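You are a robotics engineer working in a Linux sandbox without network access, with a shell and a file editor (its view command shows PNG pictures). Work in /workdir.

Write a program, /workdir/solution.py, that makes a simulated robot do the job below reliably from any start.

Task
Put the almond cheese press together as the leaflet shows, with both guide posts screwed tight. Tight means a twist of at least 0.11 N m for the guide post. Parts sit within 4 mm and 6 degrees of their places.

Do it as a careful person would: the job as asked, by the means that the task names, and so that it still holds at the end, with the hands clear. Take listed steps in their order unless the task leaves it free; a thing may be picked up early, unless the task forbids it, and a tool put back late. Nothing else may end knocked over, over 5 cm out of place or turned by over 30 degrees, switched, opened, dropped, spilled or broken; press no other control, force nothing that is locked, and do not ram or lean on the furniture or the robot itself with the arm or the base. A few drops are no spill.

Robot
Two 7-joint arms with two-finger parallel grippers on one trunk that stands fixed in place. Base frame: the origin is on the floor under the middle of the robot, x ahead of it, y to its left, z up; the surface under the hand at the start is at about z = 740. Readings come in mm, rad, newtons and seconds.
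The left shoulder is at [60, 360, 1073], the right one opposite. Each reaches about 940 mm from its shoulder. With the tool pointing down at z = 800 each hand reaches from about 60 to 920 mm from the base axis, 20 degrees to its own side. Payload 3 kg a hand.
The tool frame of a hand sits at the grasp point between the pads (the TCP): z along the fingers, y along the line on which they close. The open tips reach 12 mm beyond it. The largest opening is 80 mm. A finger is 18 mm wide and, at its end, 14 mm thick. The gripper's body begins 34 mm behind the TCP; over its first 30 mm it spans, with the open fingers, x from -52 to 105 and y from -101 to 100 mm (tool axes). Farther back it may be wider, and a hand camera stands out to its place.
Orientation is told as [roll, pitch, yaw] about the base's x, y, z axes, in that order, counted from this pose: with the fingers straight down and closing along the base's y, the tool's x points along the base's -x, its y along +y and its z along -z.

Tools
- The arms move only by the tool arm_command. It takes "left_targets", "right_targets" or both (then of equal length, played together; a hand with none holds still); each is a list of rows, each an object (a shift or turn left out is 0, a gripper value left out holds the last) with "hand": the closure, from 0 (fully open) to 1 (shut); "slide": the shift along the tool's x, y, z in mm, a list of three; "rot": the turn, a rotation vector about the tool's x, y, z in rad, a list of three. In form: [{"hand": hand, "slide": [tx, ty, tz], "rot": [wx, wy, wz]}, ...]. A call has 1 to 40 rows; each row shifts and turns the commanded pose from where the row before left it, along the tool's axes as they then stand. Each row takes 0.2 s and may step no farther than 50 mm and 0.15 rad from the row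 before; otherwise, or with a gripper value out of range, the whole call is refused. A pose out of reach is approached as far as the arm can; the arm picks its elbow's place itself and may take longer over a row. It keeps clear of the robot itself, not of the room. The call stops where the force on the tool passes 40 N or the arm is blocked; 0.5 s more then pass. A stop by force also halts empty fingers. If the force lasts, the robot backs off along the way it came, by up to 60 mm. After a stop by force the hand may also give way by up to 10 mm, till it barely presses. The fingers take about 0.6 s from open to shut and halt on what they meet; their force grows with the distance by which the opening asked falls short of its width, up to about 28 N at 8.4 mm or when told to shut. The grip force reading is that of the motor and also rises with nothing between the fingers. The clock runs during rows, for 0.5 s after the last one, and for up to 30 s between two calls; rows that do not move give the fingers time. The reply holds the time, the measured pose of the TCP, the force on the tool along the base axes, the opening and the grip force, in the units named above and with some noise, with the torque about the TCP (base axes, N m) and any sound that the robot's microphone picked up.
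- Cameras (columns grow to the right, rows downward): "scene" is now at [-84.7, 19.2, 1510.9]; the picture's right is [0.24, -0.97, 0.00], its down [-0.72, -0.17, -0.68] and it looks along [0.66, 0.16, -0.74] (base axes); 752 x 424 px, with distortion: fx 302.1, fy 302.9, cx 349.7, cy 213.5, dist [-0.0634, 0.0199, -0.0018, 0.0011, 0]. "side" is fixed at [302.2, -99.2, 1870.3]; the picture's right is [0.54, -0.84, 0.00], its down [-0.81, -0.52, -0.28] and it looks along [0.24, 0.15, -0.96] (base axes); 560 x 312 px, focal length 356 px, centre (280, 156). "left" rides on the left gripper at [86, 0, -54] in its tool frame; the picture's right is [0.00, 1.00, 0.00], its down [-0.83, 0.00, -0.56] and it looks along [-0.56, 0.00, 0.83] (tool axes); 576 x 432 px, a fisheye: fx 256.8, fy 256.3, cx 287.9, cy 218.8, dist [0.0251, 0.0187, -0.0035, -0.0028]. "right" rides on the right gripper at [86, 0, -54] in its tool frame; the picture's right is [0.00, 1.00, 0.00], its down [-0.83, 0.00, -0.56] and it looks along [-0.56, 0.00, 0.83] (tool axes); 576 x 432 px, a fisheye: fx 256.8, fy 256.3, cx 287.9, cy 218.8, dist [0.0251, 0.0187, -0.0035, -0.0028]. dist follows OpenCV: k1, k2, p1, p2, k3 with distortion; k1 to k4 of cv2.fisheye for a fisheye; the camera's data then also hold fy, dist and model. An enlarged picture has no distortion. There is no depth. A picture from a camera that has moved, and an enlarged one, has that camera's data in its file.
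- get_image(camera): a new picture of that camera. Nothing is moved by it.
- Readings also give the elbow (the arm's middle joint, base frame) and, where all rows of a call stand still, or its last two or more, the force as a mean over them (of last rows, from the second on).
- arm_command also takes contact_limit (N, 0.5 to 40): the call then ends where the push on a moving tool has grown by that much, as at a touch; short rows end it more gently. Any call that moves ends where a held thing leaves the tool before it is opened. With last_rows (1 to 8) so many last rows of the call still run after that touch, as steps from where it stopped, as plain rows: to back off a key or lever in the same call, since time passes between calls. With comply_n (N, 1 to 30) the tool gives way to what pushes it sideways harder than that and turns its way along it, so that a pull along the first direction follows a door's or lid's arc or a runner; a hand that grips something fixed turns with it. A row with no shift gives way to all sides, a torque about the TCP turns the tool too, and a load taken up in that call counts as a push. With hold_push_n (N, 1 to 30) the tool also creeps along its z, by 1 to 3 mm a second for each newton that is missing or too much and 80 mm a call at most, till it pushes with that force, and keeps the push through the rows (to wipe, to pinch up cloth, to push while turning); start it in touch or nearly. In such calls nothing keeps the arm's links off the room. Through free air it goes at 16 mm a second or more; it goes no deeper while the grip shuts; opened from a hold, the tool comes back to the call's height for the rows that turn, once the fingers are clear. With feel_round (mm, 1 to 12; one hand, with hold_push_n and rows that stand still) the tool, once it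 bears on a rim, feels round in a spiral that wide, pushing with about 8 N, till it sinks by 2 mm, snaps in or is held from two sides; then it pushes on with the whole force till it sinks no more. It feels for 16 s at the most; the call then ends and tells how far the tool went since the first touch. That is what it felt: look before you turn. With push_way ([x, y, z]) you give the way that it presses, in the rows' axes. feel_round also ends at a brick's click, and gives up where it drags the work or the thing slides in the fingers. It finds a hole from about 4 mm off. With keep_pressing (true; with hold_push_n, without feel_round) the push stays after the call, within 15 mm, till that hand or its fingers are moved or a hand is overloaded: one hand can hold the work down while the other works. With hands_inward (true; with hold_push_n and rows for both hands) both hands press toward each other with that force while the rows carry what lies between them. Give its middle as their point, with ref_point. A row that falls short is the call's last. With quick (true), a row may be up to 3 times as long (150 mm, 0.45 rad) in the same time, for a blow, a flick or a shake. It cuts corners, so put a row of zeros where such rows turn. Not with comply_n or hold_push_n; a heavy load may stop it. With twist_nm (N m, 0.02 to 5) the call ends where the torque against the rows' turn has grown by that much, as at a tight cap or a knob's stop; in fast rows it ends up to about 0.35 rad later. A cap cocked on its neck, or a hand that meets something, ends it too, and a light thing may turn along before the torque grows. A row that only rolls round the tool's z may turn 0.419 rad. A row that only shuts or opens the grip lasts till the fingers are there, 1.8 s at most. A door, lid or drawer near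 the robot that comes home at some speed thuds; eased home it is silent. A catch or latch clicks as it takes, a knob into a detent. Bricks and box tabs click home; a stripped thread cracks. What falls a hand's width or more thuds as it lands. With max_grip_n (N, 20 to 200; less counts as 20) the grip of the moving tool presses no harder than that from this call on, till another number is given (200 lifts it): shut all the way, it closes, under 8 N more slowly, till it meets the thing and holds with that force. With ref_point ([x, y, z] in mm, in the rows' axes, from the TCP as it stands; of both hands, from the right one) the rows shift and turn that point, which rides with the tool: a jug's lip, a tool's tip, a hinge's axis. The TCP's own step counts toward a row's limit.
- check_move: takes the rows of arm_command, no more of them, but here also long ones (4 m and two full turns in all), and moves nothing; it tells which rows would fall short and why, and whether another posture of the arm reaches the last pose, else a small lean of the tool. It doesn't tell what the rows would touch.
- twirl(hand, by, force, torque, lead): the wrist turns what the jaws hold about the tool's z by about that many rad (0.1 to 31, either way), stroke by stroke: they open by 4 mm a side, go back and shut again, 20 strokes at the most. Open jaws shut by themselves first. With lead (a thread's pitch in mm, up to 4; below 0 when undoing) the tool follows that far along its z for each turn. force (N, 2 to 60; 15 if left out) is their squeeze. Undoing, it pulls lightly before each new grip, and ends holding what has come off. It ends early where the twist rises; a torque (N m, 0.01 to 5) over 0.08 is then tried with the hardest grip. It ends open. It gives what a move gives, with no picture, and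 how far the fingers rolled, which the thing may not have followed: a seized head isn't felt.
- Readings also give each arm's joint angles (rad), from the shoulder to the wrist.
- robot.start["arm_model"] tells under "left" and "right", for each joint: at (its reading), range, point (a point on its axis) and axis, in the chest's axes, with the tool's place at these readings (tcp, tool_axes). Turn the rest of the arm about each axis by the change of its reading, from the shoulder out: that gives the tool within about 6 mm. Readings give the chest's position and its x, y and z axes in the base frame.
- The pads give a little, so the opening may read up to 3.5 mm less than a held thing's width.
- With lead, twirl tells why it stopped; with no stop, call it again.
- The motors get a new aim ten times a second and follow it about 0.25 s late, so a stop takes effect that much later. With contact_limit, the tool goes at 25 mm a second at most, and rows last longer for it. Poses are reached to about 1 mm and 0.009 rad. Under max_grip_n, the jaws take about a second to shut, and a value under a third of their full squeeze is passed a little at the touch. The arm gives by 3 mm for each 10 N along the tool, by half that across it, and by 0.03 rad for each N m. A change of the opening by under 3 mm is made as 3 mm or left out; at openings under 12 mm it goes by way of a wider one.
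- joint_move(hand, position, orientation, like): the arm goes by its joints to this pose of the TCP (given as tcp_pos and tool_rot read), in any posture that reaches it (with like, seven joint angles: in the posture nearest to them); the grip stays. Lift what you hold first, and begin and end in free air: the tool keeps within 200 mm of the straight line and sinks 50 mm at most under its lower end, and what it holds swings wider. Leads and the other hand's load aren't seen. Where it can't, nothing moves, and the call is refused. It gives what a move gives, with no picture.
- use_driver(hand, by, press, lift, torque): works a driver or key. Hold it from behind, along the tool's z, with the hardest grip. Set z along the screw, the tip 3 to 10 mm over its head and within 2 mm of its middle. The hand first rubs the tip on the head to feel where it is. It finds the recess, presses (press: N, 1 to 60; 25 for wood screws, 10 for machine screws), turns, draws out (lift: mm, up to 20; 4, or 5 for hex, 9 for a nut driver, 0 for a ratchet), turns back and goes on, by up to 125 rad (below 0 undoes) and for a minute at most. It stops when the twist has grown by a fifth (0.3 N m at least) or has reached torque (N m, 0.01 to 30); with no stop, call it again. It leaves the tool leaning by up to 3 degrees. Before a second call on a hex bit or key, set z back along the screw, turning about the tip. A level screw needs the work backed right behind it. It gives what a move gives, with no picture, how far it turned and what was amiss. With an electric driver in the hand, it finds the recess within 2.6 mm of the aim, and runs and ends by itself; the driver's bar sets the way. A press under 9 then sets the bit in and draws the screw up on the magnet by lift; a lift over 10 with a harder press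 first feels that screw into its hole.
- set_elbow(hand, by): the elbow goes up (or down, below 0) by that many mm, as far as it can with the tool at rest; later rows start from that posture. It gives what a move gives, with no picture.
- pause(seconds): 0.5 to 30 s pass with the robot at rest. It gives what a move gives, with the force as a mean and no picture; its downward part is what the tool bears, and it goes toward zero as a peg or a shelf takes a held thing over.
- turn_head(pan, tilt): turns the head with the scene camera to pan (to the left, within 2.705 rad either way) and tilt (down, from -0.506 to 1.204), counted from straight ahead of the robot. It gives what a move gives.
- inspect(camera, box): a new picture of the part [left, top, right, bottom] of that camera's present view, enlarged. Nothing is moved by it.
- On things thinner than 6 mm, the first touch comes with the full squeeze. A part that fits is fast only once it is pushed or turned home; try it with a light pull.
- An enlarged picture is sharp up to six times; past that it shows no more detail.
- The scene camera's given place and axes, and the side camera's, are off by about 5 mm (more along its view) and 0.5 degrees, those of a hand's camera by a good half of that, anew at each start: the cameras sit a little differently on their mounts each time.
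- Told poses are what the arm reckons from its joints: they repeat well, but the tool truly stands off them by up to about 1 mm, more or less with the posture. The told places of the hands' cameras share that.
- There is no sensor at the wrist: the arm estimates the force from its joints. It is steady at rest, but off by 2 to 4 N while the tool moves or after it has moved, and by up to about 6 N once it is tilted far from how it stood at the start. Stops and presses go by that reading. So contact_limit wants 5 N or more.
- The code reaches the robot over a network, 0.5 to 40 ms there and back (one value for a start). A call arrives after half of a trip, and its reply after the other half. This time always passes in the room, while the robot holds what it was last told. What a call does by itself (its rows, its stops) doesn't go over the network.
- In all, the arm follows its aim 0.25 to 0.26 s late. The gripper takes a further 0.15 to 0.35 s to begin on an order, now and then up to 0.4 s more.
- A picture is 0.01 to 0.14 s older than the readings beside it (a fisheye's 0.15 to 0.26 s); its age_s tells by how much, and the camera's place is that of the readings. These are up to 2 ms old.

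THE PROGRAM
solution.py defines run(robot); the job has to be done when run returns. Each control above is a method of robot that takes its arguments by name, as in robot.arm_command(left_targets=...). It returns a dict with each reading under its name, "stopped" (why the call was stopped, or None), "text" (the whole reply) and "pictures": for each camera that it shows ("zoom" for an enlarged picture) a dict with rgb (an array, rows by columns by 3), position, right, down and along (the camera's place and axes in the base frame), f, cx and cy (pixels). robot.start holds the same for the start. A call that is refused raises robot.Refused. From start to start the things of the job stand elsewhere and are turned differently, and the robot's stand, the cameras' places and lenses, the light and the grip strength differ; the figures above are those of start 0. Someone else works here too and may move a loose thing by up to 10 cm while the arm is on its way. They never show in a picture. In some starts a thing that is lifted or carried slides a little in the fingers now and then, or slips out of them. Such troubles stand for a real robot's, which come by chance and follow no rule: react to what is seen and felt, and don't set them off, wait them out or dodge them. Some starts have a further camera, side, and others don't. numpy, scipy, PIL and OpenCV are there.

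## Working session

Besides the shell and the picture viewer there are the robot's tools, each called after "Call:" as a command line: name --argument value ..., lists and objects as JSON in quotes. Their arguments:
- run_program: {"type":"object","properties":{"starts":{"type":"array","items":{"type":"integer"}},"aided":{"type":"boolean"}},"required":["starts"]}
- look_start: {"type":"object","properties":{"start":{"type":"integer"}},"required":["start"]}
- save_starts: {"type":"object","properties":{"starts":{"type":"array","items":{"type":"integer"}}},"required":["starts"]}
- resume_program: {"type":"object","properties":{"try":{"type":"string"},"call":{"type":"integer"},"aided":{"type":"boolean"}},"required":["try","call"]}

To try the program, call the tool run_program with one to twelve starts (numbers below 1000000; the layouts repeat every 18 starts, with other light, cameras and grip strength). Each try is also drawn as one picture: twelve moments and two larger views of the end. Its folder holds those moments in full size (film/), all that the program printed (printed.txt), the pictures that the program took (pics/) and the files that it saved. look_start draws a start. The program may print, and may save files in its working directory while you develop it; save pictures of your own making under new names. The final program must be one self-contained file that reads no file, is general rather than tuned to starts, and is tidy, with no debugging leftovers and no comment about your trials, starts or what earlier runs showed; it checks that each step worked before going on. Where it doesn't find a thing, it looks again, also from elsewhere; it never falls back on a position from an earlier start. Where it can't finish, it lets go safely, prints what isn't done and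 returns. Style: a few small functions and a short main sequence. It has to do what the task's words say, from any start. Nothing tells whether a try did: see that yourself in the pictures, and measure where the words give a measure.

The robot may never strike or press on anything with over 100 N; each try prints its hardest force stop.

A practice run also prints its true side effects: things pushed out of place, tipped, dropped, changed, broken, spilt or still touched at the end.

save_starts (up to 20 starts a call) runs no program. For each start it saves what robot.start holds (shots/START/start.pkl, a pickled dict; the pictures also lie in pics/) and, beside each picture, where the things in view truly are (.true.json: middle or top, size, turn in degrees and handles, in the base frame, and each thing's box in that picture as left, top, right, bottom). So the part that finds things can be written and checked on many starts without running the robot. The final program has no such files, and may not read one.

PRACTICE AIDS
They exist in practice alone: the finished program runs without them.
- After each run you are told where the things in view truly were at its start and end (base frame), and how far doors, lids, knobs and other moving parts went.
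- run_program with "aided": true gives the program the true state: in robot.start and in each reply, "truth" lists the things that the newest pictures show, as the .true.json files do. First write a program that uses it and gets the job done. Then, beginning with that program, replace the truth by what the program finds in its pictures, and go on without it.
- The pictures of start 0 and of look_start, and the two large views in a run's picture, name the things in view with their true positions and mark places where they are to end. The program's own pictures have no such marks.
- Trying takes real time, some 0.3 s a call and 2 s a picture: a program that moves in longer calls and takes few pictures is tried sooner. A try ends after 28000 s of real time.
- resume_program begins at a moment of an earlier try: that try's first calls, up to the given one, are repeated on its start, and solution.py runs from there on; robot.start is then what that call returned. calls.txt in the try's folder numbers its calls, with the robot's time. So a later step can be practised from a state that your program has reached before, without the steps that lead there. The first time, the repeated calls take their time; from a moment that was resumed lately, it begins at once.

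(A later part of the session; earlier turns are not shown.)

```bash
cd /workdir/dev; cat e_cell.py
```

```text
# ---------------------------------------------------------------- the work place

class Cell:
    """The robot and what it knows of the table."""

    def __init__(self, robot):
        self.robot = robot
        self.arms = [Arm(robot, "left"), Arm(robot, "right")]
        self.press, self.loose, self.clues = [], [], []
        self.bare = self.clutter = np.zeros((0, 3))
        self.correction, self.surveyed = np.eye(4), False

    def others(self, *things):
        return [t for t in self.press + self.loose if t not in things]

    def obstacles(self, *without):
        return np.vstack([self.clutter] + [t.surface() for t in self.others(*without)])

    def lose(self, part, *poses):
        """Forget where a part is, and keep as clues where it was and may be."""
        (self.loose if part in self.loose else self.press).remove(part)
        self.clues += [part.at(T) for T in (part.T, *poses)]


def clearance(thing, points):
    """How far a thing is from the points and from the table."""
    near = points[norm(points[:, :2] - thing.xy, axis=1) < 280]
    return thing.distance(near).min(initial=thing.bottom() - TABLE)


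def body(arm, T):
    return Thing("hand", T, BODY + [Prism(130, 130, 140, 280, 65.0, *arm.wrist(T)[:2])])


def routes(arm, goal):
    """Ways up, across and down to the goal, the lowest first: direct, bowed, or turning with a level hand."""
    for height in np.arange(min(arm.T[2, 3], goal[2, 3]), 1151, 15):
        ends = [lifted(T, max(0, height - T[2, 3])) for T in (arm.T, goal)]
        yield ends
        x, y = (goal - arm.T)[:2, 3]
        for bow in (-130, 130) if arm.load else ():
            middle = np.array_split(arm.path(*ends, 25.0), 2)[1][0]
            yield [ends[0], pose(*bow * np.array([-y, x]) / (norm([x, y]) + 1)) @ middle, ends[1]]
        if max(map(lean, ends)) > 0.1:
            yield [ends[0], *(pose(520, 150 * arm.sign, T[2, 3], heading(T)) for T in ends), ends[1]]


def travel(cell, arm, goal):
    """Go to the goal no higher than the hand and its load need to stay clear, the other arm aside."""
    for other in cell.arms:
        if other is not arm and norm(other.T[:3, 3] - other.home[:3, 3]) > 20:
            travel(cell, other, other.home)
    points = cell.obstacles(arm.load)

    def clear(T):
        moving = [body(arm, T), Thing("hand", T, fingers(arm.opening))]
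        if arm.load:
            moving.append(arm.load.at(T @ arm.hold))
        return all(clearance(thing, points) > 20 for thing in moving)

    def passable(stops, *tests):
        poses = [T for a, b in zip(stops, stops[1:]) for T in arm.path(a, b, 25.0, 0.2)]
        return all(test(T) for test in tests for T in poses)

    for tests in ((arm.reaches, clear), (clear,)):
        for stops in routes(arm, goal):
            if passable(stops, *tests):
                for T in (*stops, goal):
                    arm.move(T)
                return
    raise Trouble(f"the {arm.side} hand has no free way")


def scene_views(cell):
    """With the arms aside: the head's whole picture and two enlarged halves of the table."""
    for arm in cell.arms:
        travel(cell, arm, arm.home)
    whole = cell.robot.get_image(camera="scene")["pictures"]["scene"]
    pics = [whole]
    for span in ((-470, 180), (0, 640)):
        uv = pixels(whole, camera_pose(whole), np.array([[x, y, z] for x, z in ((300, 740), (980, 840)) for y in span]))
        box = np.r_[uv.min(0), uv.max(0)].clip(0, whole["rgb"].shape[1::-1] * 2)
        pics.append(cell.robot.inspect(camera="scene", box=[int(b) for b in box])["pictures"]["zoom"])
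    return [View(pic, camera_pose(pic) @ cell.correction) for pic in pics]


def look_round(cell, arm, thing):
    """Pictures of a thing from several sides and heights, as far as the hand reaches."""
    x, y = thing.xy - arm.shoulder[:2]
    views = []
    for turn, height in ((0, 1080), (-1.5, 990), (-0.7, 1040), (0, 990), (0.7, 1040), (1.5, 990)):
        for back in range(0, 241, 30):
            T = pose(*thing.xy, height, np.arctan2(y, x)) @ pose(-back, yaw=turn) @ pose(-150)
            if arm.reaches(T):
                travel(cell, arm, T)
                views.append(arm.look([thing]))
                break
    if not views:
        raise Trouble(f"the {arm.side} camera cannot get near")
    return views


def align_pads(arm):
    """Shift a hand's camera so that it shows the finger pads where they are."""
    arm.grip(80)
    view = arm.look()
    view.blockers = []
    pads = [Thing("pads", arm.T, [Prism(19.1, 8.4, -10, 4, 0.3, 0.0, side * (arm.opening / 2 + 5.1)) for side in (-1, 1)])]
    rough = search([view], pads, arm.T, grid_of((12, 1.5), (12, 1.5), (12, 1.5), 0, 0, 0))
    fine, _, quality = refine([view], shifted(pads, rough), arm.T, [2, 2, 2, 0, 0, 0], [], (1.5, 1.0, 0.7))
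    if quality < 0.5:
        raise Trouble(f"the {arm.side} camera does not show the finger pads")
    arm.mount = inv(fine @ rough @ arm.T) @ view.T


def align(views, base, sigma, mount, pivot=np.eye(4)):
    """Fit the base and a camera's mount together: first to where each view alone shows it, then to the edges."""
    points = base.core()
    seen = [view.pixels(carry(settle(view, [base], [], 40, 0.06), points)) for view in views]

    def gaps(x):
        moved, fix = carry(about(base.T, x[:6] * sigma), points), about(pivot, x[6:] * mount)
        return np.r_[x, np.ravel([pixels(v.pic, v.T @ fix, moved) - uv for v, uv in zip(views, seen)]) / 10]

    x = least_squares(gaps, np.zeros(12), loss="soft_l1", f_scale=0.5).x
    base.T, rough = base.T @ twist(x[:6] * sigma), about(pivot, x[6:] * mount)
    views = [corrected(v, rough) for v in views]
    move, fix, quality = refine(views, [base], base.T, sigma, [], (3, 2, 1.2, 0.7), mount, pivot)
    if quality < 0.5:
        raise Trouble("the pictures of the base do not agree")
    base.T = move @ base.T
    return rough @ fix


def find_base(cell, views):
    """Find the base in the head's pictures, or else from above with a hand."""
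    found = detect(views, "base", [])
    for arm in cell.arms:
        if not found:
            travel(cell, arm, pose(520, 150 * arm.sign, 1100))
            found = detect([arm.look()], "base", [])
    if not found:
        raise Trouble("the base is not to be seen")
    return found[0]


def calibrate(cell):
    """Find the base, and from it how the three cameras truly sit."""
    for arm in cell.arms:
        arm.move(lifted(arm.T, max(0, 1080 - arm.T[2, 3])))
        arm.move(arm.home)
        align_pads(arm)
    cell.robot.turn_head(pan=0.12, tilt=0.82)
    _, *halves = scene_views(cell)
    base = find_base(cell, halves)
    for arm in cell.arms[::-1]:
        views = look_round(cell, arm, base.at(base.T @ np.diag([1.3, 1.6, 1, 1])))
        arm.mount = arm.mount @ align(views, base, [30, 30, 0, 0, 0, 0.05], [0] * 3 + [0.007] * 3, inv(arm.mount))
    view = max(halves, key=lambda v: in_sight(v, [base], []))
    cell.correction = cell.correction @ align([view], base, [0] * 6, [5, 5, 10] + [0.01] * 3)
    cell.press = [base]


def move_press(cell, move):
    for thing in cell.press:
        thing.T = move @ thing.T


def find_press(cell, views):
    """Follow the press, which may have been pushed aside."""
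    view = max(views, key=lambda v: in_sight(v, cell.press, []))
    wide = settle(view, cell.press, [], 120, 0.6)
    moves = [settle(view, shifted(cell.press, move), [], 9, 0.06) @ move for move in (np.eye(4), wide)]
    score, move = max(((likeness(view, shifted(cell.press, m), []), m) for m in moves), key=lambda fit: fit[0])
    if score < 0.3:
        raise Trouble("the press is not to be seen")
    move_press(cell, move)


def hunt(cell, kind):
    """Look from close by for a part that may lie in any way, first where it was last."""
    clues = [t for t in cell.clues if t.kind == kind]
    last = (clues + cell.press)[0].xy
    places = [np.array(p) for p in itertools.product((450, 750), (-280, -20, 240, 500))]
    for place in [last] + sorted(places, key=lambda p: norm(p - last)):
        arm = min(cell.arms, key=lambda a: norm(a.shoulder[:2] - place))
        views = look_round(cell, arm, Thing("area", pose(*place, TABLE), [rod(380, 0, 60)]))
        part = locate(views, kind, place, cell.others(), clues)
        if part:
            return part
    raise Trouble(f"a {kind} is nowhere to be seen")


def survey(cell):
    """Find the press and all loose things anew: with the head, and what that misses with the hands."""
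    whole, *halves = scene_views(cell)
    find_press(cell, halves)
    known = list(cell.press)
    for kind, count in COUNT.items():
        count -= sum(t.kind == kind for t in known)
        views = [whole] if kind == "leaflet" else halves
        hints = [t for t in cell.loose if t.kind == kind]
        if kind == "post":
            hints += [Thing(kind, t.T @ pose(x, 0, 14)) for t in known if t.kind == "stand" for x in (-32, 32)]
        found = confirm(itertools.product(views, hints), known)
        if len(found) < count and not any(t.kind == kind for t in cell.clues):
            found += detect(views, kind, known + found)
        known += found[:count]
    cell.loose = known[len(cell.press):]
    cell.bare, cell.clutter = chart(halves, known)
    for kind in HOLDS:
        while sum(t.kind == kind for t in cell.others()) < COUNT[kind]:
            cell.loose.append(hunt(cell, kind))
            cell.bare, cell.clutter = chart(halves, cell.others())
    cell.clues, cell.surveyed = [], True
```

```bash
cd /workdir/dev; cat f_plan.py
```

```text
# ---------------------------------------------------------------- planning

HOVER = 60.0
SPARE = 14.0
ENVELOPE = Prism(222, 80, 26, 195, 20.0)
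Grasp = namedtuple("Grasp", "T width cost fitting")
SHUT = Grasp(np.eye(4), -SPARE, 0, False)
# Where the fingers may take a part: (x, y, z, yaw) in its frame, its width there, a cost,
# and how far the hand may lean when it fits the part that way (None: only to set it aside).
HOLDS = {
    "post": [((0, 0, 143, 0), 20, 0, 0.0)] + [((0, 0, z, 0), 20, 3, None) for z in (35, 85)],
    "tray": [((0, y, 22, 0), 2.5, 0, 0.3) for y in (-38.7, 38.7)],
    "mould": [((0, 0, 42, 0), 58, 0, 0.3), ((0, 0, 13, 0), 58, 3, None)],
    "follower": [((0, 0, 70, 0), 24, 0, 0.3)],
    "board": [((x, 0, 16, 0), 52, abs(x) / 30, 0.3) for x in (-24, -12, 0, 12, 24)]
    + [((48, 0, 33, yaw), 10, 1, None) for yaw in np.radians([-120, -105, -90, -75, -60, 60, 75, 90, 105, 120])],
    "weight": [((0, 0, 19, 0), 54, 0, 0.3)],
    "bar": [((0, 0, 16, 0), 30, 0, 0.3)] + [((x, 0, 16, 0), 30, abs(x) / 30, None) for x in (-60, -30, 30, 60)],
}
# The slant at which a tall part lies on its side.
LYING = {"post": np.pi / 2, "mould": np.pi / 2, "follower": 1.765}


@lru_cache(None)
def grasps(kind):
    """All grasps of a part, the best first; a tall one can be taken at any slant, and by the finger tips."""
    points = Thing(kind, np.eye(4)).surface()
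    slants, backs = (range(-20, 21), (0, 5, 10)) if kind in LYING else (range(-2, 6), (0, 3))
    options = [Grasp(pose(*place, pitch) @ pose(z=back), width, cost + 3 * abs(pitch) + back / 3,
                     most is not None and abs(pitch) <= most and not back)
               for place, width, cost, most in HOLDS[kind] for pitch in 0.15 * np.array(slants) for back in backs]
    return sorted((g for g in options if Thing("hand", g.T, BODY).distance(points).min() > 4), key=lambda g: g.cost)


def stance(arm, kind, T, grasp, points):
    """The best way to hold a part at T by the grasp: (cost, the part's pose turned to suit)."""
    best = np.inf, None
    for yaw in np.radians(np.arange(0, 360, 15 if kind in ROUND else 180)):
        hand = T @ pose(yaw=yaw) @ grasp.T
        cost = (2 * lean(hand) + 20 * max(0, lean(hand) - 0.85)
                + 0.1 * arm.roll(hand) ** 2 + max(0, arm.stretch(hand) - 680) / 25)
        if cost < best[0] and lean(hand) < 1.0 and arm.reaches(hand) and arm.reaches(lifted(hand, HOVER)):
            tips = Thing("hand", hand, fingers(min(80, grasp.width + SPARE)))
            room, tip_room = clearance(body(arm, hand), points), clearance(tips, points)
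            cost += max(0, 25 - room) / 8 + max(0, 12 - tip_room) / 8
            if cost < best[0] and room > 5 and tip_room > 2:
                best = cost, T @ pose(yaw=yaw)
    return best


Plan = namedtuple("Plan", "cost arm grasp start end")


def plan(cell, part, start, ends, into_press, later=False):
    """The best way for one hand to carry a part from start to one of the ends (cost, pose), or None.

    With later, the part is to be taken when the press has grown to its full height.
    """
    points, best = cell.obstacles(part), Plan(np.inf, None, None, None, None)
    crowd = np.vstack([points, carry(cell.press[0].T, skin(ENVELOPE))]) if later else points
    for grasp, arm in itertools.product(grasps(part.kind), cell.arms):
        if grasp.cost > best.cost or into_press and not grasp.fitting:
            continue
        taking, first = stance(arm, part.kind, start, grasp, crowd)
        for extra, end in ends:
            if grasp.cost + taking + extra < best.cost:
                putting, last = stance(arm, part.kind, end, grasp, points)
                if grasp.cost + taking + extra + putting < best.cost:
                    best = Plan(grasp.cost + taking + extra + putting, arm, grasp, first, last)
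    return best if best.arm else None


def free_spots(cell, part, slant=0.0):
    """Places on the bare table, between the arms, where the part could stand or lie: (cost, pose)."""
    taken, bare = cKDTree(cell.obstacles(part)[:, :2]), cKDTree(cell.bare[:, :2])
    yaws = (60, 135, 225, 300) if slant else (0,) if part.kind in ROUND else range(0, 180, 30)
    spots = []
    for x, y, yaw in itertools.product(range(350, 651, 25), range(-200, 351, 25), np.radians(yaws)):
        thing = part.at(pose(x, y, 0, yaw, slant))
        foot = thing.surface()[:, :2]
        room = taken.query(foot)[0].min()
        if room > 25 and np.mean(bare.query(foot)[0] < 10) > 0.5 and foot[:, 0].min() > 310:
            cost = max(0, 70 - room) / 15 + norm([x - 500, y - 50]) / 300 + abs(np.cos(yaw)) / 3
            spots.append((cost, lifted(thing.T, TABLE - thing.bottom())))
    best = []
    for cost, T in sorted(spots, key=lambda spot: spot[0]):
        if len(best) < 16 and all(norm((T - other)[:2] * [60, 0, 60, 1]) > 70 for _, other in best):
            best.append((cost, T))
    return best


def interim_moves(cell, part, slot):
    """What may be moved, and to which spots, so that a part can be fitted after that.

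    First the part to where it stands ready, else to where it can be stood up, else one of its neighbours.
    """
    ready = [(cost + way.cost, T) for cost, T in free_spots(cell, part)
             if (way := plan(cell, part, T, [(0, slot)], True, later=True))]
    yield part, ready
    if part.kind in LYING:
        yield part, [(cost + way.cost, T) for cost, T in free_spots(cell, part, LYING[part.kind])
                     if (way := plan(cell, part, T, ready[:3], False))]
    gaps = {t: t.distance(part.surface()).min() for t in cell.loose if t is not part and t.kind in HOLDS}
    for other in sorted((t for t in gaps if gaps[t] < 110), key=gaps.get):
        yield other, [spot for spot in free_spots(cell, other) if part.distance(other.at(spot[1]).core()).min() > 130]
```

```bash
cd /workdir/dev; cat g_job.py; cat z_dev.py
```

```text
# ---------------------------------------------------------------- handling

def glance(cell, arm, part):
    """From above a part: bring it and its neighbours up to date, or find that it has gone."""
    view = arm.look()
    for thing in cell.loose:
        if thing.kind != "leaflet" and thing.distance(part.T[None, :3, 3]) < 200:
            move = follow(view, [thing], cell.others(thing), 12)
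            if move is not None:
                thing.T = move @ thing.T
            elif thing is part:
                cell.lose(part)
                raise Trouble(f"the {part.kind} is not where it was")
    move = follow(arm.look([part]), [part], cell.others(part), 3)
    if move is not None:
        part.T = move @ part.T


def check_hold(arm):
    """Make sure that the load is in the fingers, and find how it sits there."""
    part = arm.load
    view = arm.look([part], 24)
    if not arm.holds():
        raise Trouble(f"the {part.kind} slipped out of the fingers")
    yaw = 0.01 * (part.kind not in ROUND)
    held = refine([view], [part], arm.T, [1, 1, 1, 0.002, 0.002, yaw], [], (1.5, 1.0, 0.7))[0]
    grid = grid_of((7.5, 1.5), 0, (15, 1.5), 0, (0.21, 0.015), 0)
    slid = search([view], [part], arm.T, grid[grid[:, 2] <= 0])
    slid = refine([view], shifted([part], slid), arm.T, [2, 1, 2, 0.005, 0.02, yaw], [], (1.5, 1.0, 0.7))[0] @ slid
    scores = [likeness(view, shifted([part], move), []) for move in (held, slid)]
    if max(scores) > 0.3:
        sank = scores[1] > scores[0] + 0.05 and (slid @ arm.T - arm.T)[2, 3] < 1
        part.T = (slid if sank else held) @ part.T
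        arm.hold = inv(arm.T) @ part.T


def take(cell, part, way):
    arm, grasp = way.arm, way.grasp
    part.T = way.start
    arm.grip(grasp.width + SPARE)
    travel(cell, arm, lifted(part.T @ grasp.T, HOVER))
    glance(cell, arm, part)
    goal = part.T @ grasp.T
    arm.way = way._replace(start=part.T)
    arm.move(lifted(goal, HOVER), 1.5)
    arm.lower(goal)
    if arm.T[2, 3] < goal[2, 3] + 3:
        arm.grip(0)
    if not arm.holds():
        cell.lose(part)
        raise Trouble(f"the fingers did not close on the {part.kind}")
    x, _, z = (inv(arm.T) @ goal)[:3, 3]
    arm.load, arm.hold = part, pose(x, 0, z) @ inv(grasp.T)
    if arm.go(lifted(arm.T, 30), 8.0):
        raise Trouble(f"the {part.kind} did not come up")
    check_hold(arm)


def bring_down(arm, end, depth):
    """Lower the load from depth above the pose end till it touches; returns how high it then is."""
    arm.move(lifted(end @ inv(arm.hold), depth + 14), 1.5)
    arm.go(arm.aim(lifted(end, depth + 4)), 4.0)
    arm.lower(arm.aim(lifted(end, -6)))
    return arm.load.T[2, 3] - end[2, 3]


def release(arm):
    arm.load = None
    arm.grip(arm.way.grasp.width + SPARE)
    arm.way = None
    arm.move(lifted(arm.T, HOVER))


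def set_down(cell, arm, end):
    part, depth = arm.load, 14 * (arm.load.kind == "post")
    travel(cell, arm, lifted(end @ inv(arm.hold), depth + 25))
    check_hold(arm)
    if bring_down(arm, end, depth) > 5 or not arm.holds():
        raise Trouble(f"the {part.kind} did not come down in its spot")
    release(arm)
    part.T = end
    glance(cell, arm, part)


def topple(cell, part):
    """Push a flat part that stands on its edge over onto its foot, with the shut fingers."""
    height, thickness, points = part.solids[0].width, part.solids[0].high, cell.obstacles(part)
    options = []
    for side, arm in itertools.product((-1, 1) if part.kind in REVERSIBLE else (-1,), cell.arms):
        x, y, _ = side * part.T[:3, 2]
        frame = pose(*(part.T @ pose(z=thickness / 2))[:2, 3], TABLE, np.arctan2(y, x))
        fallen = part.at(frame @ pose((thickness + height) / 2, yaw=np.pi / 2))
        cost, start = stance(arm, "bar", frame @ pose(-thickness / 2 - 17, 0, height + 4), SHUT, points)
        push = pose(*(14 + height / 2) * frame[:3, 0])
        options.append((cost + max(0, 20 - fallen.distance(points).min()), arm, start, push, fallen))
    cost, arm, start, push, fallen = min(options, key=lambda option: option[0])
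    if start is None:
        raise Trouble(f"no hand can get at the {part.kind}")
    arm.grip(0)
    travel(cell, arm, lifted(start, HOVER))
    arm.lower(start)
    arm.lower(push @ arm.T)
    arm.move(lifted(arm.T, HOVER))
    cell.lose(part, fallen.T)
    survey(cell)


def set_aside(cell, part, slot):
    """Make the next move that brings a part nearer to being fitted."""
    if part.kind not in LYING and lean(part.T) > 1.2:
        return topple(cell, part)
    for thing, spots in interim_moves(cell, part, slot):
        if way := plan(cell, thing, thing.T, spots, False):
            take(cell, thing, way)
            return set_down(cell, way.arm, way.end)
    raise Trouble(f"no hand can get at the {part.kind}")


def let_go(cell, arm):
    """Lower whatever is still between the fingers till it rests, and draw the open hand up."""
    if arm.load:
        if arm.opening > 1.2:
            arm.lower(lifted(arm.T, TABLE - 5 - arm.load.bottom()))
        cell.lose(arm.load, arm.way.start, arm.way.end)
    release(arm)


def free_hands(cell):
    """Put back what a hand still holds, or else let it go where it is."""
    for arm in cell.arms:
        if arm.load:
            arm.command([{}])
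            if arm.holds():
                with suppress(Trouble):
                    set_down(cell, arm, arm.way.start)
        if arm.way:
            let_go(cell, arm)


def persist(cell, action, *arguments):
    """Try an action till it works, freeing the hands and looking round after each failure."""
    for _ in range(8):
        try:
            free_hands(cell)
            if cell.press and not cell.surveyed:
                survey(cell)
            return action(cell, *arguments)
        except Trouble as trouble:
            print(f"Setback: {trouble}.")
            cell.surveyed = False
    raise Trouble("the setbacks did not end")


def withdraw(cell):
    """Free the hands and take them aside."""
    try:
        free_hands(cell)
        for arm in cell.arms:
            travel(cell, arm, arm.home)
    except Trouble as trouble:
        print(f"A hand may not be clear: {trouble}.")


# ---------------------------------------------------------------- the press

THREAD = 5.0
# For each part: what carries it, how high its place is on that, and how far it sinks in on the way there.
Seat = namedtuple("Seat", "support height depth")
SEATS = {"post": Seat("base", 26 + THREAD, 8), "tray": Seat("base", 26, 5), "mould": Seat("tray", 4, 20),
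         "follower": Seat("mould", 4, 51), "board": Seat("base", 109, 86), "weight": Seat("board", 16, 26),
         "bar": Seat("base", 177, 18)}
# The leaflet's order, with each part's place along the press.
STEPS = [("post", 100), ("post", -100), ("tray", 0), ("mould", 38), ("mould", -38), ("follower", 38),
         ("follower", -38), ("board", 0), ("weight", 48), ("weight", -48), ("bar", 0)]


def slot_of(cell, kind, x):
    """The pose in which a part belongs, x along the press, and the things that guide it there."""
    base, seat = cell.press[0], SEATS[kind]
    target = carry(base.T, np.array([x, 0, 0]))[:2]
    support = min((t for t in cell.press if t.kind == seat.support), key=lambda t: norm(t.xy - target))
    guides = [t for t in cell.press if t.kind == "post"] if kind in ("board", "bar") else [support]
    return support.T @ pose(x * (kind != "follower"), 0, seat.height), guides


def in_place(part, slot):
    off = inv(slot) @ part.T
    return (norm(off[:2, 3]) < 3.5 and -THREAD - 2 < off[2, 3] < 3.5 and lean(off) < 0.06
            and (part.kind in ROUND or abs(off[1, 0]) < 0.06))


def track_press(cell, arm):
    """Follow the press in the hand's wide view; returns how it has moved."""
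    move = follow(arm.look(), cell.press, cell.loose, 30, 0.15)
    if move is None:
        raise Trouble("the press is not where it was")
    move_press(cell, move)
    return move


def sight(cell, way, guides, height):
    """Measure the guides with the empty hand that high over the way's end; returns how they have moved."""
    way.arm.grip(way.grasp.width + SPARE)
    travel(cell, way.arm, lifted(way.end @ way.grasp.T, height))
    rough = track_press(cell, way.arm)
    fine = follow(way.arm.look(guides), guides, cell.others(*guides), 3, 0.015)
    return rough if fine is None else fine @ rough


def check_seat(cell, arm, part, end):
    """Make sure in the hand's camera that the part sits in its place."""
    part.T, others = end, cell.others(part)
    view = arm.look([part], 24)
    rough = search([view], [part], end, grid_of((6, 1.5), (6, 1.5), (6, 1.5), 0, 0, 0), others)
    fine = refine([view], shifted([part], rough), end, [2, 2, 2, 0.02, 0.02, 0.02], others)[0]
    seen = part.at(fine @ rough @ end)
    if likeness(view, [seen], others) < 0.3 or not in_place(seen, end):
        cell.lose(part)
        raise Trouble(f"the {part.kind} is not seen in its place")


def insert(cell, arm, end):
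    """Lower the load into its place, measuring it anew each time it won't go home."""
    part, seat = arm.load, SEATS[arm.load.kind]
    travel(cell, arm, lifted(end @ inv(arm.hold), seat.depth + 25))
    for _ in range(3):
        check_hold(arm)
        if bring_down(arm, end, seat.depth) > 3:
            check_hold(arm)
        if -4 < part.T[2, 3] - end[2, 3] < 3 and arm.holds():
            release(arm)
            return check_seat(cell, arm, part, end)
        arm.go(lifted(arm.T, end[2, 3] + seat.depth + 25 - part.T[2, 3]), 6.0)
    raise Trouble(f"the {part.kind} does not go home")


def nearest(cell, kind, slot):
    return min((t for t in cell.loose if t.kind == kind), key=lambda t: norm(t.xy - slot[:2, 3]))


def prepare(cell, kind, x, later=False):
    """Move the next part of a kind till a hand can fit it: (the part, the way to do so)."""
    for _ in range(4):
        slot = slot_of(cell, kind, x)[0]
        part = nearest(cell, kind, slot)
        way = plan(cell, part, part.T, [(0, slot)], True, later)
        if way and not (later and part.T[2, 3] > TABLE + 2):
            return part, way
        set_aside(cell, part, slot)
    raise Trouble(f"no hand can fit the {kind}")


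def screw(cell, post, x):
    """Turn a post that stands on its stud till it is down and tight."""
    way = plan(cell, post, post.T, [(0, post.T)], True)
    if not way:
        raise Trouble("no hand can get at the post")
    arm, goal = way.arm, sight(cell, way, [post], HOVER) @ way.end @ way.grasp.T
    arm.way = way
    arm.move(lifted(goal, HOVER), 1.5)
    arm.lower(goal)
    for _ in range(4):
        stopped = arm.call("twirl", hand=arm.side, by=30, force=20, torque=0.18, lead=1.25)
        if stopped:
            break
    release(arm)
    post.T = lifted(slot_of(cell, "post", x)[0], -THREAD)
    track_press(cell, arm)
    check_seat(cell, arm, post, post.T)
    if "torque asked" not in (stopped or ""):
        raise Trouble("the post is not tight")


def fit(cell, kind, x):
    """Put a part of a kind in its place, x along the press, unless one is there."""
    slot = slot_of(cell, kind, x)[0]
    part = next((t for t in cell.others() if t.kind == kind and in_place(t, slot)), None)
    if not part:
        part, way = prepare(cell, kind, x)
        height = 25 + SEATS[kind].depth * (kind in ("board", "bar"))
        end = sight(cell, way, slot_of(cell, kind, x)[1], height) @ way.end
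        take(cell, part, way._replace(end=end))
        insert(cell, way.arm, end)
    if part in cell.loose:
        cell.loose.remove(part)
        cell.press.append(part)
    if kind == "post":
        screw(cell, part, x)


def run(robot):
    cell, steps = Cell(robot), list(STEPS)
    try:
        persist(cell, calibrate)
        for kind in ("board", "bar"):
            with suppress(Trouble):
                persist(cell, prepare, kind, 0, True)
        while steps:
            persist(cell, fit, *steps[0])
            steps.pop(0)
        persist(cell, survey)
        print("The press is together.")
    except Trouble as trouble:
        print(f"Stopped: {trouble}. Not done: {', '.join(kind for kind, _ in steps) or 'the last check'}.")
    withdraw(cell)




# ================================================================ development only
import functools, pickle, time, traceback, warnings
warnings.filterwarnings('ignore', message='Gimbal')
LOG = open('log.txt', 'w')
NAMES = {'press base': 'base', 'drip tray': 'tray', 'cheese mould': 'mould', 'follower': 'follower', 'iron weight': 'weight',
         'pressing board': 'board', 'tie bar': 'bar', 'guide post': 'post', 'peg block': 'stand', 'cheese press leaflet': 'leaflet'}
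DEV = {'n': 0, 'depth': 0, 'truth': [], 'pic': 0, 'fit': 0}
DROPS, DROP_ROWS = [], (3, 26)
np.set_printoptions(precision=2, suppress=True, linewidth=200)


def log(*a):
    LOG.write('  ' * DEV['depth'] + ' '.join(str(x) for x in a) + '\n'); LOG.flush()


def pv(T):
    r = Rotation.from_matrix(T[:3, :3]).as_euler('xyz')
    return '(%.1f %.1f %.1f | %.3f %.3f %.3f)' % (*T[:3, 3], *r[::-1])


def tv(T):
    return '[%.2f %.2f %.2f | %.4f %.4f %.4f]' % (*T[:3, 3], *Rotation.from_matrix(T[:3, :3]).as_rotvec())


def vs_truth(t):
    c = [q for q in DEV['truth'] if NAMES.get(q['name']) == t.kind]
    if not c or t.kind == 'leaflet':
        return ''
    q = min(c, key=lambda q: norm(np.array(q['centre'][:2]) - t.xy))
    return 'TRUE %s z%s yaw %s tilt %s err %s' % (q['centre'][:2], q['foot_top_z'], q['yaw'], q['tilt'], t.xy - q['centre'][:2])


def show(x):
    if isinstance(x, Thing): return x.kind + pv(x.T)
    if isinstance(x, Arm): return x.side
    if isinstance(x, Cell): return ''
    if type(x).__name__ == 'Plan': return 'Plan(%.2f %s g%s w%s from %s to %s)' % (x.cost, x.arm.side, pv(x.grasp.T), x.grasp.width, pv(x.start), pv(x.end))
    if isinstance(x, list): return ' '.join(show(y) for y in x)
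    if isinstance(x, np.ndarray) and x.shape == (4, 4): return pv(x)
    return str(x)[:120]


class Spy:
    def __init__(s, robot):
        s._r, s.start, s.Refused = robot, robot.start, robot.Refused
        DEV['truth'] = robot.start.get('truth', [])

    def __getattr__(s, name):
        def call(**kw):
            arm = next((a for a in DEV['cell'].arms if a.load and a.side + '_targets' in kw), None)
            rows = kw[arm.side + '_targets'] if arm else []
            if arm and DEV.get('drop') is not None and arm.load.kind in DROPS and 'slide' in rows[0] and DEV['drop'] < len(rows):
                k, DEV['drop'] = DEV['drop'], None
                DROPS.remove(arm.load.kind)
                rows = [dict(x) for x in rows[:k + 3]]
                rows[k]['hand'] = max(0, 1 - (arm.way.grasp.width + 10) / 80)
                s._r.arm_command(**{arm.side + '_targets': rows})
                r = s._r.arm_command(**{arm.side + '_targets': [{'hand': 1.0}]})
                r['stopped'] = 'DEV DROP: the held thing left the tool'
                DEV['n'] += 1
            else:
                if arm and DEV.get('drop') is not None and 'slide' in rows[0]: DEV['drop'] -= len(rows)
                r = getattr(s._r, name)(**kw)
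            DEV['n'] += 1
            if r.get('truth'):
                DEV['truth'] = r['truth']
            side = kw.get('hand') or next((k[:-8] for k in kw if k.endswith('_targets')), None)
            opts = {k: v for k, v in kw.items() if not k.endswith('_targets')}
            if name in ('get_image', 'inspect'):
                DEV['pic'] += 1
                log('#%d' % DEV['n'], name, opts, 'pic', DEV['pic'])
            elif side and side + '_tcp_pos' in r:
                rows = kw.get(side + '_targets', [])
                if rows != [{}] or r['stopped']:
                    log('#%d t%.0f' % (DEV['n'], r['t']), name[:5], side[0], len(rows), opts or '', r[side + '_tcp_pos'], r[side + '_tool_rot'], 'F', r[side + '_contact_force'],
                        'w', r[side + '_grip_width'], r[side + '_finger_force'], (r['stopped'] or '')[:90])
                extra = [l for l in r['text'].splitlines() if not l.startswith(('left_', 'right_', 't:', 'chest', 'head pan')) and 'joints allow' not in l and 'force on the tool changed' not in l]
                if extra: log('   TEXT', ' / '.join(extra)[:700])
            else:
                log('#%d' % DEV['n'], name, opts, r.get('text', '')[:100].replace('\n', ' '))
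            return r
        return call


def traced(name):
    f = globals()[name]
    @functools.wraps(f)
    def g(*a, **k):
        if name == 'glance': DEV['part'] = a[2]
        if name == 'calibrate': DEV['cell'] = a[0]
        if False and [f.name for f in traceback.extract_stack()].count('insert'):
            c, v = DEV['cell'], a[0].look()
            m = settle(v, c.press, c.loose, 30, 0.15)
            log('LOADED', a[0].load.kind, 'shift', (m @ c.press[0].T - c.press[0].T)[:2, 3], 'like %.2f sight %.2f' % (likeness(v, shifted(c.press, m), c.loose), in_sight(v, c.press, c.loose)),
                'off-like', np.array([likeness(v, shifted(c.press, settle(v, shifted(c.press, pose(*d)), c.loose, 6, 0.05) @ pose(*d)), c.loose) for d in ((40, 0), (0, 40), (-40, 0), (0, -40))]))
        if name == 'take' and a[1].kind in DROPS:
            DEV['drop'] = int(DEV['rng'].integers(*((3, 8) if a[1].kind == 'post' else DROP_ROWS)))
        log('>', name, *[show(x) for x in a]); DEV['depth'] += 1
        try:
            r = f(*a, **k)
            if name in ('seated', 'bring_down'): log('=', name, r)
            return r
        except Trouble as e:
            log('!! TROUBLE', e); raise
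        finally:
            DEV['depth'] -= 1
            if name == 'survey':
                for t in a[0].press + a[0].loose: log('   ', show(t), vs_truth(t))
            if name == 'calibrate':
                log('corr', [tv(x.mount) for x in a[0].arms], tv(a[0].correction))
            if name == 'check_hold' and a[0].load:
                log('hold', a[0].load.kind, tv(a[0].hold @ a[0].way.grasp.T), vs_truth(a[0].load))
    globals()[name] = g


for _n in ('calibrate', 'survey', 'glance', 'check_hold', 'take', 'release', 'set_down', 'set_aside', 'sight', 'screw', 'insert', 'fit',
           'check_seat', 'bring_down', 'find_press', 'hunt', 'topple', 'withdraw', 'let_go'):
    if _n in globals(): traced(_n)

_refine = refine
def refine(views, things, frame, sigma, others=(), *a, **k):
    move, fix, q = _refine(views, things, frame, sigma, others, *a, **k)
    names = [f.name for f in traceback.extract_stack()]
    if 'confirm' not in names and 'locate' not in names and not ('glance' in names and views[0].pic.get('model') and things[0] is not DEV.get('part') and norm(things[0].xy - DEV['part'].xy) > 20):
        t = things[0].at(move @ things[0].T)
        v = corrected(views[0], fix)
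        DEV['fit'] += 1
        log('fit%d' % DEV['fit'], show(t), 'd', tv(inv(things[0].T) @ t.T), 'q %.2f like %.2f' % (q, likeness(v, shifted(things, move), others)), vs_truth(t))
        im = cv2.resize(v.pic['rgb'], None, fx=1.5, fy=1.5)
        for u in v.edges(shifted(things, move), others)[1]:
            cv2.circle(im, tuple(int(x) for x in ((u + 0.5) * 1.5 - 0.5) * 8), 8, (255, 0, 255), -1, cv2.LINE_AA, 3)
        cv2.putText(im, 'fit%d %s q%.2f' % (DEV['fit'], t.kind, q), (5, 22), 0, 0.8, (255, 255, 0), 2)
        cv2.imwrite('fit%03d.jpg' % DEV['fit'], im[..., ::-1], [cv2.IMWRITE_JPEG_QUALITY, 85])
    return move, fix, q


_locate = locate
def locate(views, kind, place, known, clues):
    t0 = time.process_time()
    part = _locate(views, kind, place, known, clues)
    DEV['fit'] += 1
    pack = lambda ts: [(t.kind, t.T, [tuple(s) for s in t.solids]) for t in ts]
    pickle.dump(dict(views=[(v.pic, v.T, pack(v.blockers)) for v in views], kind=kind, place=place, known=pack(known), clues=pack(clues), truth=DEV['truth']),
                open('hunt%03d.pkl' % DEV['fit'], 'wb'))
    log('LOCATE hunt%03d' % DEV['fit'], kind, place, '%.0fs' % (time.process_time() - t0), part and (show(part), 'mid', part.middle, 'tilt %.0f' % np.degrees(lean(part.T)),
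        np.array([likeness(v, [part], known) for v in views])), [(q['centre'], q['tilt'], q['foot_top_z']) for q in DEV['truth'] if NAMES.get(q['name']) == kind])
    return part


_run = run
def run(robot):
    t0 = time.time()
    DEV['rng'] = np.random.default_rng(int(robot.start['pictures']['scene']['rgb'].sum()))
    try:
        _run(Spy(robot))
    except Exception:
        log(traceback.format_exc()); print(traceback.format_exc()[-600:])
    print('real %.0f s cpu %.0f s' % (time.time() - t0, time.process_time()))
```

```bash
cd /workdir; cat dev/lg.sh; cat dev/ev.sh; ls runs | tail -40; cat dev/t_plan.py; cat dev/common.py
```

```text
#!/bin/bash
# usage: lg.sh folder  -> compact log
grep -v "get_image\|inspect\|TEXT stops so far" $1/log.txt | sed 's/^ *//; s/arm_c //; s/{.contact_limit.: 7}/CL/; s/stopped in row/stop/; s/TRUE //; s/ 0.000 0.000)/)/g; s/ -0.000 0.000)/)/g; s/{.hand.*lead.: 1.25}//; s/<<run_path>.View object at 0x[0-9a-f]*>//g' | cut -c1-${2:-200}
#!/bin/bash
# usage: ev.sh folder before after [nth range]
grep -v "get_image\|inspect" $1/log.txt | sed 's/^ *//; s/arm_c //; s/{.contact_limit.: 7}/CL/; s/stopped in row/stop/; s/TRUE //' | awk -v B=$2 -v A=$3 '{l[NR]=$0} /!! TROUBLE/{ if(!(l[NR-1] ~ /!! TROUBLE/) && !(l[NR-1] ~ /^hold/ && l[NR-2] ~ /!! TROUBLE/)) t[++n]=NR} END{for(i=1;i<=n;i++) if(i>='${4:-1}' && i<='${5:-99}'){print "-----",i; for(k=t[i]-B;k<=t[i]+A;k++) print substr(l[k],1,215)}}'
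007_start34
008_start0
008_start1
009_start1
010_start0
010_start1
011_start2
011_start3
011_start4
011_start5
011_start6
011_start7
011_start8
011_start9
012_start10
012_start11
012_start13
013_start10
013_start11
013_start13
013_start15
014_start100
014_start101
014_start102
014_start103
014_start104
014_start105
014_start106
014_start107
014_start108
014_start109
014_start110
014_start111
015_start101
015_start107
016_start101
016_start102
016_start105
016_start107
016_start111
from common import *
G=load('a_geom.py','b_vision.py','c_find.py','d_arm.py','e_cell.py','f_plan.py','g_job.py')
globals().update(G)
class Fake:
    def __init__(s,n): s.start=pickle.load(open(f'/workdir/shots/{n}/start.pkl','rb'))
def world(n):
    cell=Cell(Fake(n))
    for t in truth(n):
        k=NAMES[t['name']]; y=np.radians(t['yaw'])
        T=pose(*t['centre'][:2],t['foot_top_z'][0],y)
        if k=='leaflet': T=T@pose(0,-96.5,2,roll=np.radians(60))
        (cell.press if k=='base' else cell.loose).append(Thing(k,T))
    cell.bare=AREA[(AREA[:,1]>-440)&(AREA[:,0]>290)][::3]+[0,0,740]
    cl=[np.zeros((0,3))]
    for f in glob.glob(f'/workdir/shots/{n}/pics/*scene.true.json'):
        for t in json.load(open(f))['things']:
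            if t['name'] not in NAMES and 'leaflet' not in t['name']:
                cl.append(Thing('x',pose(*t['centre'][:2],t['foot_top_z'][0],np.radians(t['yaw'])),[Prism(*t['size'][:2],0,t['size'][2],1.0)]).surface())
    cell.clutter=np.vstack(cl)
    return cell
def d(w): return '%s p%.2f x%.0f c%.1f'%(w.arm.side[0],Rotation.from_matrix(w.grasp.T[:3,:3]).as_euler('xyz')[1],w.grasp.T[0,3],w.cost)
def take(cell,part,way): out.append(part.kind[:3]+'['+d(way)+']'); cell.cur=part
def set_down(cell,arm,end): cell.cur.T=end; out.append('@%d,%d'%tuple(end[:2,3]))
def persist(cell,f,*a): return f(cell,*a)
G.update(take=take,set_down=set_down,insert=lambda c,a,e:setattr(c.cur,'T',e),withdraw=lambda *a:0,sight=lambda *a:np.eye(4),screw=lambda *a:0,persist=persist,calibrate=lambda c:0,survey=lambda c:0,travel=lambda *a:0)
if __name__=='__main__':
  for n in range(int(sys.argv[1]),18,2):
    out=[]; t0=time.time(); c=world(n); G['Cell']=lambda r:c
    try: G['run'](None)
    except Exception as e: out.append('FAIL %r'%e)
    print(n,'%.0fs'%(time.time()-t0),' '.join(out),flush=True)
import json, glob, pickle, time, sys
NAMES={'press base':'base','drip tray':'tray','cheese mould':'mould','follower':'follower','iron weight':'weight','pressing board':'board','tie bar':'bar','guide post':'post','peg block':'stand','cheese press leaflet':'leaflet'}
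def load(*files):
    g={}
    exec(''.join(open('/workdir/dev/'+f).read() for f in files), g)
    return g
def truth(n):
    things={}
    for f in glob.glob(f'/workdir/shots/{n%18}/pics/*.true.json'):
        for t in json.load(open(f))['things']:
            if t['name'] in NAMES: things[(t['name'],tuple(t['centre']))]=t
    return list(things.values())

def pic(path):
    import numpy as np
    from PIL import Image
    d=json.load(open(path[:-4]+'.json')); d['rgb']=np.array(Image.open(path).convert('RGB'))
    return d
```

```bash
cd /workdir; grep -n -E "TROUBLE|^ *> (fit|set_aside|take|set_down|hunt|survey|topple)|LOCATE" runs/014_start102/log.txt | cut -c1-230 | head -70
```

```text
54:> survey 
77:> set_aside  board(818.5 116.4 740.0 | 1.564 0.000 0.000) (703.8 107.9 849.0 | 1.614 0.000 0.000)
78:  > take  board(818.5 116.4 740.0 | 1.564 0.000 0.000) Plan(3.51 left g(48.0 0.0 33.0 | -1.833 0.000 0.000) w10 from (818.5 116.4 740.0 | 1.564 0.000 0.000) to (375.0 50.0 740.0 | 1.571 0.000 0.000))
95:  > set_down  left (375.0 50.0 740.0 | 1.571 0.000 0.000)
117:> set_aside  bar(607.4 48.7 740.0 | 1.576 0.000 0.000) (703.8 107.9 917.0 | 1.614 0.000 0.000)
118:  > take  bar(607.4 48.7 740.0 | 1.576 0.000 0.000) Plan(7.30 left g(0.0 0.0 19.0 | 0.000 0.000 0.000) w30 from (607.4 48.7 740.0 | -1.565 0.000 0.000) to (425.0 250.0 740.0 | -0.524 0.000 0.000))
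136:  > set_down  left (425.0 250.0 740.0 | -0.524 0.000 0.000)
159:> fit  post 100
167:  > take  post(762.3 291.6 754.0 | 1.692 0.000 0.000) Plan(0.00 left g(0.0 0.0 143.0 | 0.000 0.000 0.000) w20 from (762.3 291.6 754.0 | -0.926 0.000 0.000) to (699.1 207.5 771.0 | -1.003 0.000 0.000))
231:> fit  post -100
240:  > take  post(752.6 351.3 754.0 | 1.692 0.000 0.000) Plan(0.00 left g(0.0 0.0 143.0 | 0.000 0.000 0.000) w20 from (752.6 351.3 754.0 | -0.926 0.000 0.000) to (706.8 8.8 771.0 | -1.275 0.000 0.000))
304:> fit  tray 0
313:  > take  tray(535.0 380.9 740.0 | 1.155 0.000 0.000) Plan(2.20 left g(0.0 -38.7 22.0 | 0.000 0.000 0.000) w2.5 from (535.0 380.9 740.0 | -1.987 0.000 0.000) to (702.9 107.0 766.0 | -1.556 0.000 0.000))
359:> fit  mould 38
369:  > take  mould(598.4 -141.3 740.0 | 0.000 0.000 0.000) Plan(2.56 left g(0.0 0.0 42.0 | 0.000 0.000 0.000) w58 from (598.4 -141.3 740.0 | -1.571 0.000 0.000) to (703.3 68.0 770.0 | -0.770 0.000 0.000))
416:> fit  mould -38
426:  > take  mould(525.6 -285.2 740.0 | 0.000 0.000 0.000) Plan(3.14 left g(0.0 0.0 42.0 | 0.000 -0.150 0.000) w58 from (525.6 -285.2 740.0 | -1.047 0.000 0.000) to (703.2 143.3 770.0 | 0.815 0.000 0.000))
479:> fit  follower 38
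491:  > take  follower(514.1 90.8 740.0 | 0.000 0.000 0.000) Plan(1.82 left g(0.0 0.0 70.0 | 0.000 0.000 0.000) w24 from (514.1 90.8 740.0 | -1.309 0.000 0.000) to (701.6 142.9 774.0 | -1.021 0.000 0.000))
535:> fit  follower -38
547:  > take  follower(756.5 -120.7 740.0 | 0.000 0.000 0.000) Plan(2.07 right g(0.0 0.0 70.0 | 0.000 0.000 0.000) w24 from (756.5 -120.7 740.0 | 1.047 0.000 0.000) to (703.4 68.5 774.0 | 1.061 0.000 0.000))
594:> fit  board 0
604:  > take  board(373.6 48.1 740.0 | 1.564 0.000 0.000) Plan(3.83 left g(24.0 0.0 16.0 | 0.000 0.000 0.000) w52 from (373.6 48.1 740.0 | -1.578 0.000 0.000) to (702.7 107.5 849.0 | -1.554 0.000 0.000))
610:      !! TROUBLE the board is not where it was
611:    !! TROUBLE the board is not where it was
612:  !! TROUBLE the board is not where it was
613:> survey 
623:  > hunt  board
635:    LOCATE hunt148 board [373.59  48.13] 8s ('board(466.0 13.5 782.1 | 1.564 0.002 3.132)', 'mid', array([466.2 ,  13.45, 761.15]), 'tilt 179', array([0.16, 0.23, 0.12, 0.13])) [([466.0, 14.0, 761.0], 0, [740.0, 782.0])]
650:> fit  board 0
651:  > set_aside  board(466.0 13.5 782.1 | 1.564 0.002 3.132) (703.4 106.9 849.0 | 1.590 0.000 0.000)
652:    > topple  board(466.0 13.5 782.1 | 1.564 0.002 3.132)
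659:      > survey 
669:        > hunt  board
683:          LOCATE hunt152 board [466.   13.5] 12s ('board(465.7 12.8 782.2 | -1.579 -0.003 -3.112)', 'mid', array([466.29,  12.72, 761.24]), 'tilt 178', array([0.17, 0.11, 0.41, 0.14, 0.11, 0.17])) [([466.0, 14.0, 761.0], 0, [7
698:  > set_aside  board(465.7 12.8 782.2 | -1.579 -0.003 -3.112) (703.2 107.0 849.0 | 1.590 0.000 0.000)
699:    > topple  board(465.7 12.8 782.2 | -1.579 -0.003 -3.112)
705:      > survey 
715:        > hunt  board
729:          LOCATE hunt156 board [465.66  12.79] 12s ('board(465.8 13.0 782.2 | 1.565 0.003 3.121)', 'mid', array([466.24,  12.92, 761.19]), 'tilt 179', array([0.18, 0.12, 0.44, 0.15, 0.11, 0.13])) [([466.0, 14.0, 761.0], 0, [74
744:  > set_aside  board(465.8 13.0 782.2 | 1.565 0.003 3.121) (703.3 106.9 849.0 | 1.591 0.000 0.000)
745:    > topple  board(465.8 13.0 782.2 | 1.565 0.003 3.121)
751:      > survey 
761:        > hunt  board
775:          LOCATE hunt160 board [465.81  12.98] 13s ('board(465.6 12.7 782.2 | -1.580 -0.003 -3.115)', 'mid', array([466.15,  12.64, 761.21]), 'tilt 178', array([0.17, 0.11, 0.45, 0.14, 0.11, 0.16])) [([466.0, 14.0, 761.0], 0, 
790:  > set_aside  board(465.6 12.7 782.2 | -1.580 -0.003 -3.115) (703.0 106.8 849.0 | 1.591 0.000 0.000)
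791:    > topple  board(465.6 12.7 782.2 | -1.580 -0.003 -3.115)
797:      > survey 
808:        > hunt  board
821:          LOCATE hunt164 board [465.6  12.7] 14s ('board(465.7 13.1 782.4 | -1.580 -0.006 -3.116)', 'mid', array([466.23,  12.92, 761.38]), 'tilt 179', array([0.15, 0.12, 0.44, 0.14, 0.12, 0.15])) [([466.0, 14.0, 761.0], 0, [7
836:  !! TROUBLE no hand can fit the board
837:> survey 
862:> fit  board 0
863:  > set_aside  board(458.8 13.6 782.4 | -1.584 -0.006 -3.116) (703.2 106.9 849.0 | 1.589 0.000 0.000)
864:    > topple  board(458.8 13.6 782.4 | -1.584 -0.006 -3.116)
871:      > survey 
881:        > hunt  board
894:          LOCATE hunt171 board [458.85  13.55] 12s ('board(465.8 12.7 782.1 | -1.576 0.000 -3.122)', 'mid', array([466.18,  12.73, 761.09]), 'tilt 179', array([0.19, 0.11, 0.4 , 0.14, 0.1 , 0.15])) [([466.0, 14.0, 761.0], 0, [
909:  > set_aside  board(465.8 12.7 782.1 | -1.576 0.000 -3.122) (703.0 107.0 849.0 | 1.590 0.000 0.000)
910:    > topple  board(465.8 12.7 782.1 | -1.576 0.000 -3.122)
920:      > survey 
931:        > hunt  board
945:          LOCATE hunt175 board [465.76  12.72] 13s ('board(465.9 12.7 782.2 | -1.577 -0.003 -3.113)', 'mid', array([466.5 ,  12.68, 761.22]), 'tilt 178', array([0.17, 0.1 , 0.41, 0.13, 0.1 , 0.15])) [([466.0, 14.0, 761.0], 0, 
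960:  > set_aside  board(465.9 12.7 782.2 | -1.577 -0.003 -3.113) (703.2 106.9 849.0 | 1.590 0.000 0.000)
961:    > topple  board(465.9 12.7 782.2 | -1.577 -0.003 -3.113)
967:      > survey 
977:        > hunt  board
991:          LOCATE hunt179 board [465.91  12.74] 13s ('board(465.9 13.1 782.2 | 1.563 0.003 3.115)', 'mid', array([466.47,  13.02, 761.24]), 'tilt 178', array([0.16, 0.12, 0.43, 0.14, 0.1 , 0.14])) [([466.0, 14.0, 761.0], 0, [74
1006:  > set_aside  board(465.9 13.1 782.2 | 1.563 0.003 3.115) (703.0 107.0 849.0 | 1.589 0.000 0.000)
1007:    > topple  board(465.9 13.1 782.2 | 1.563 0.003 3.115)
```

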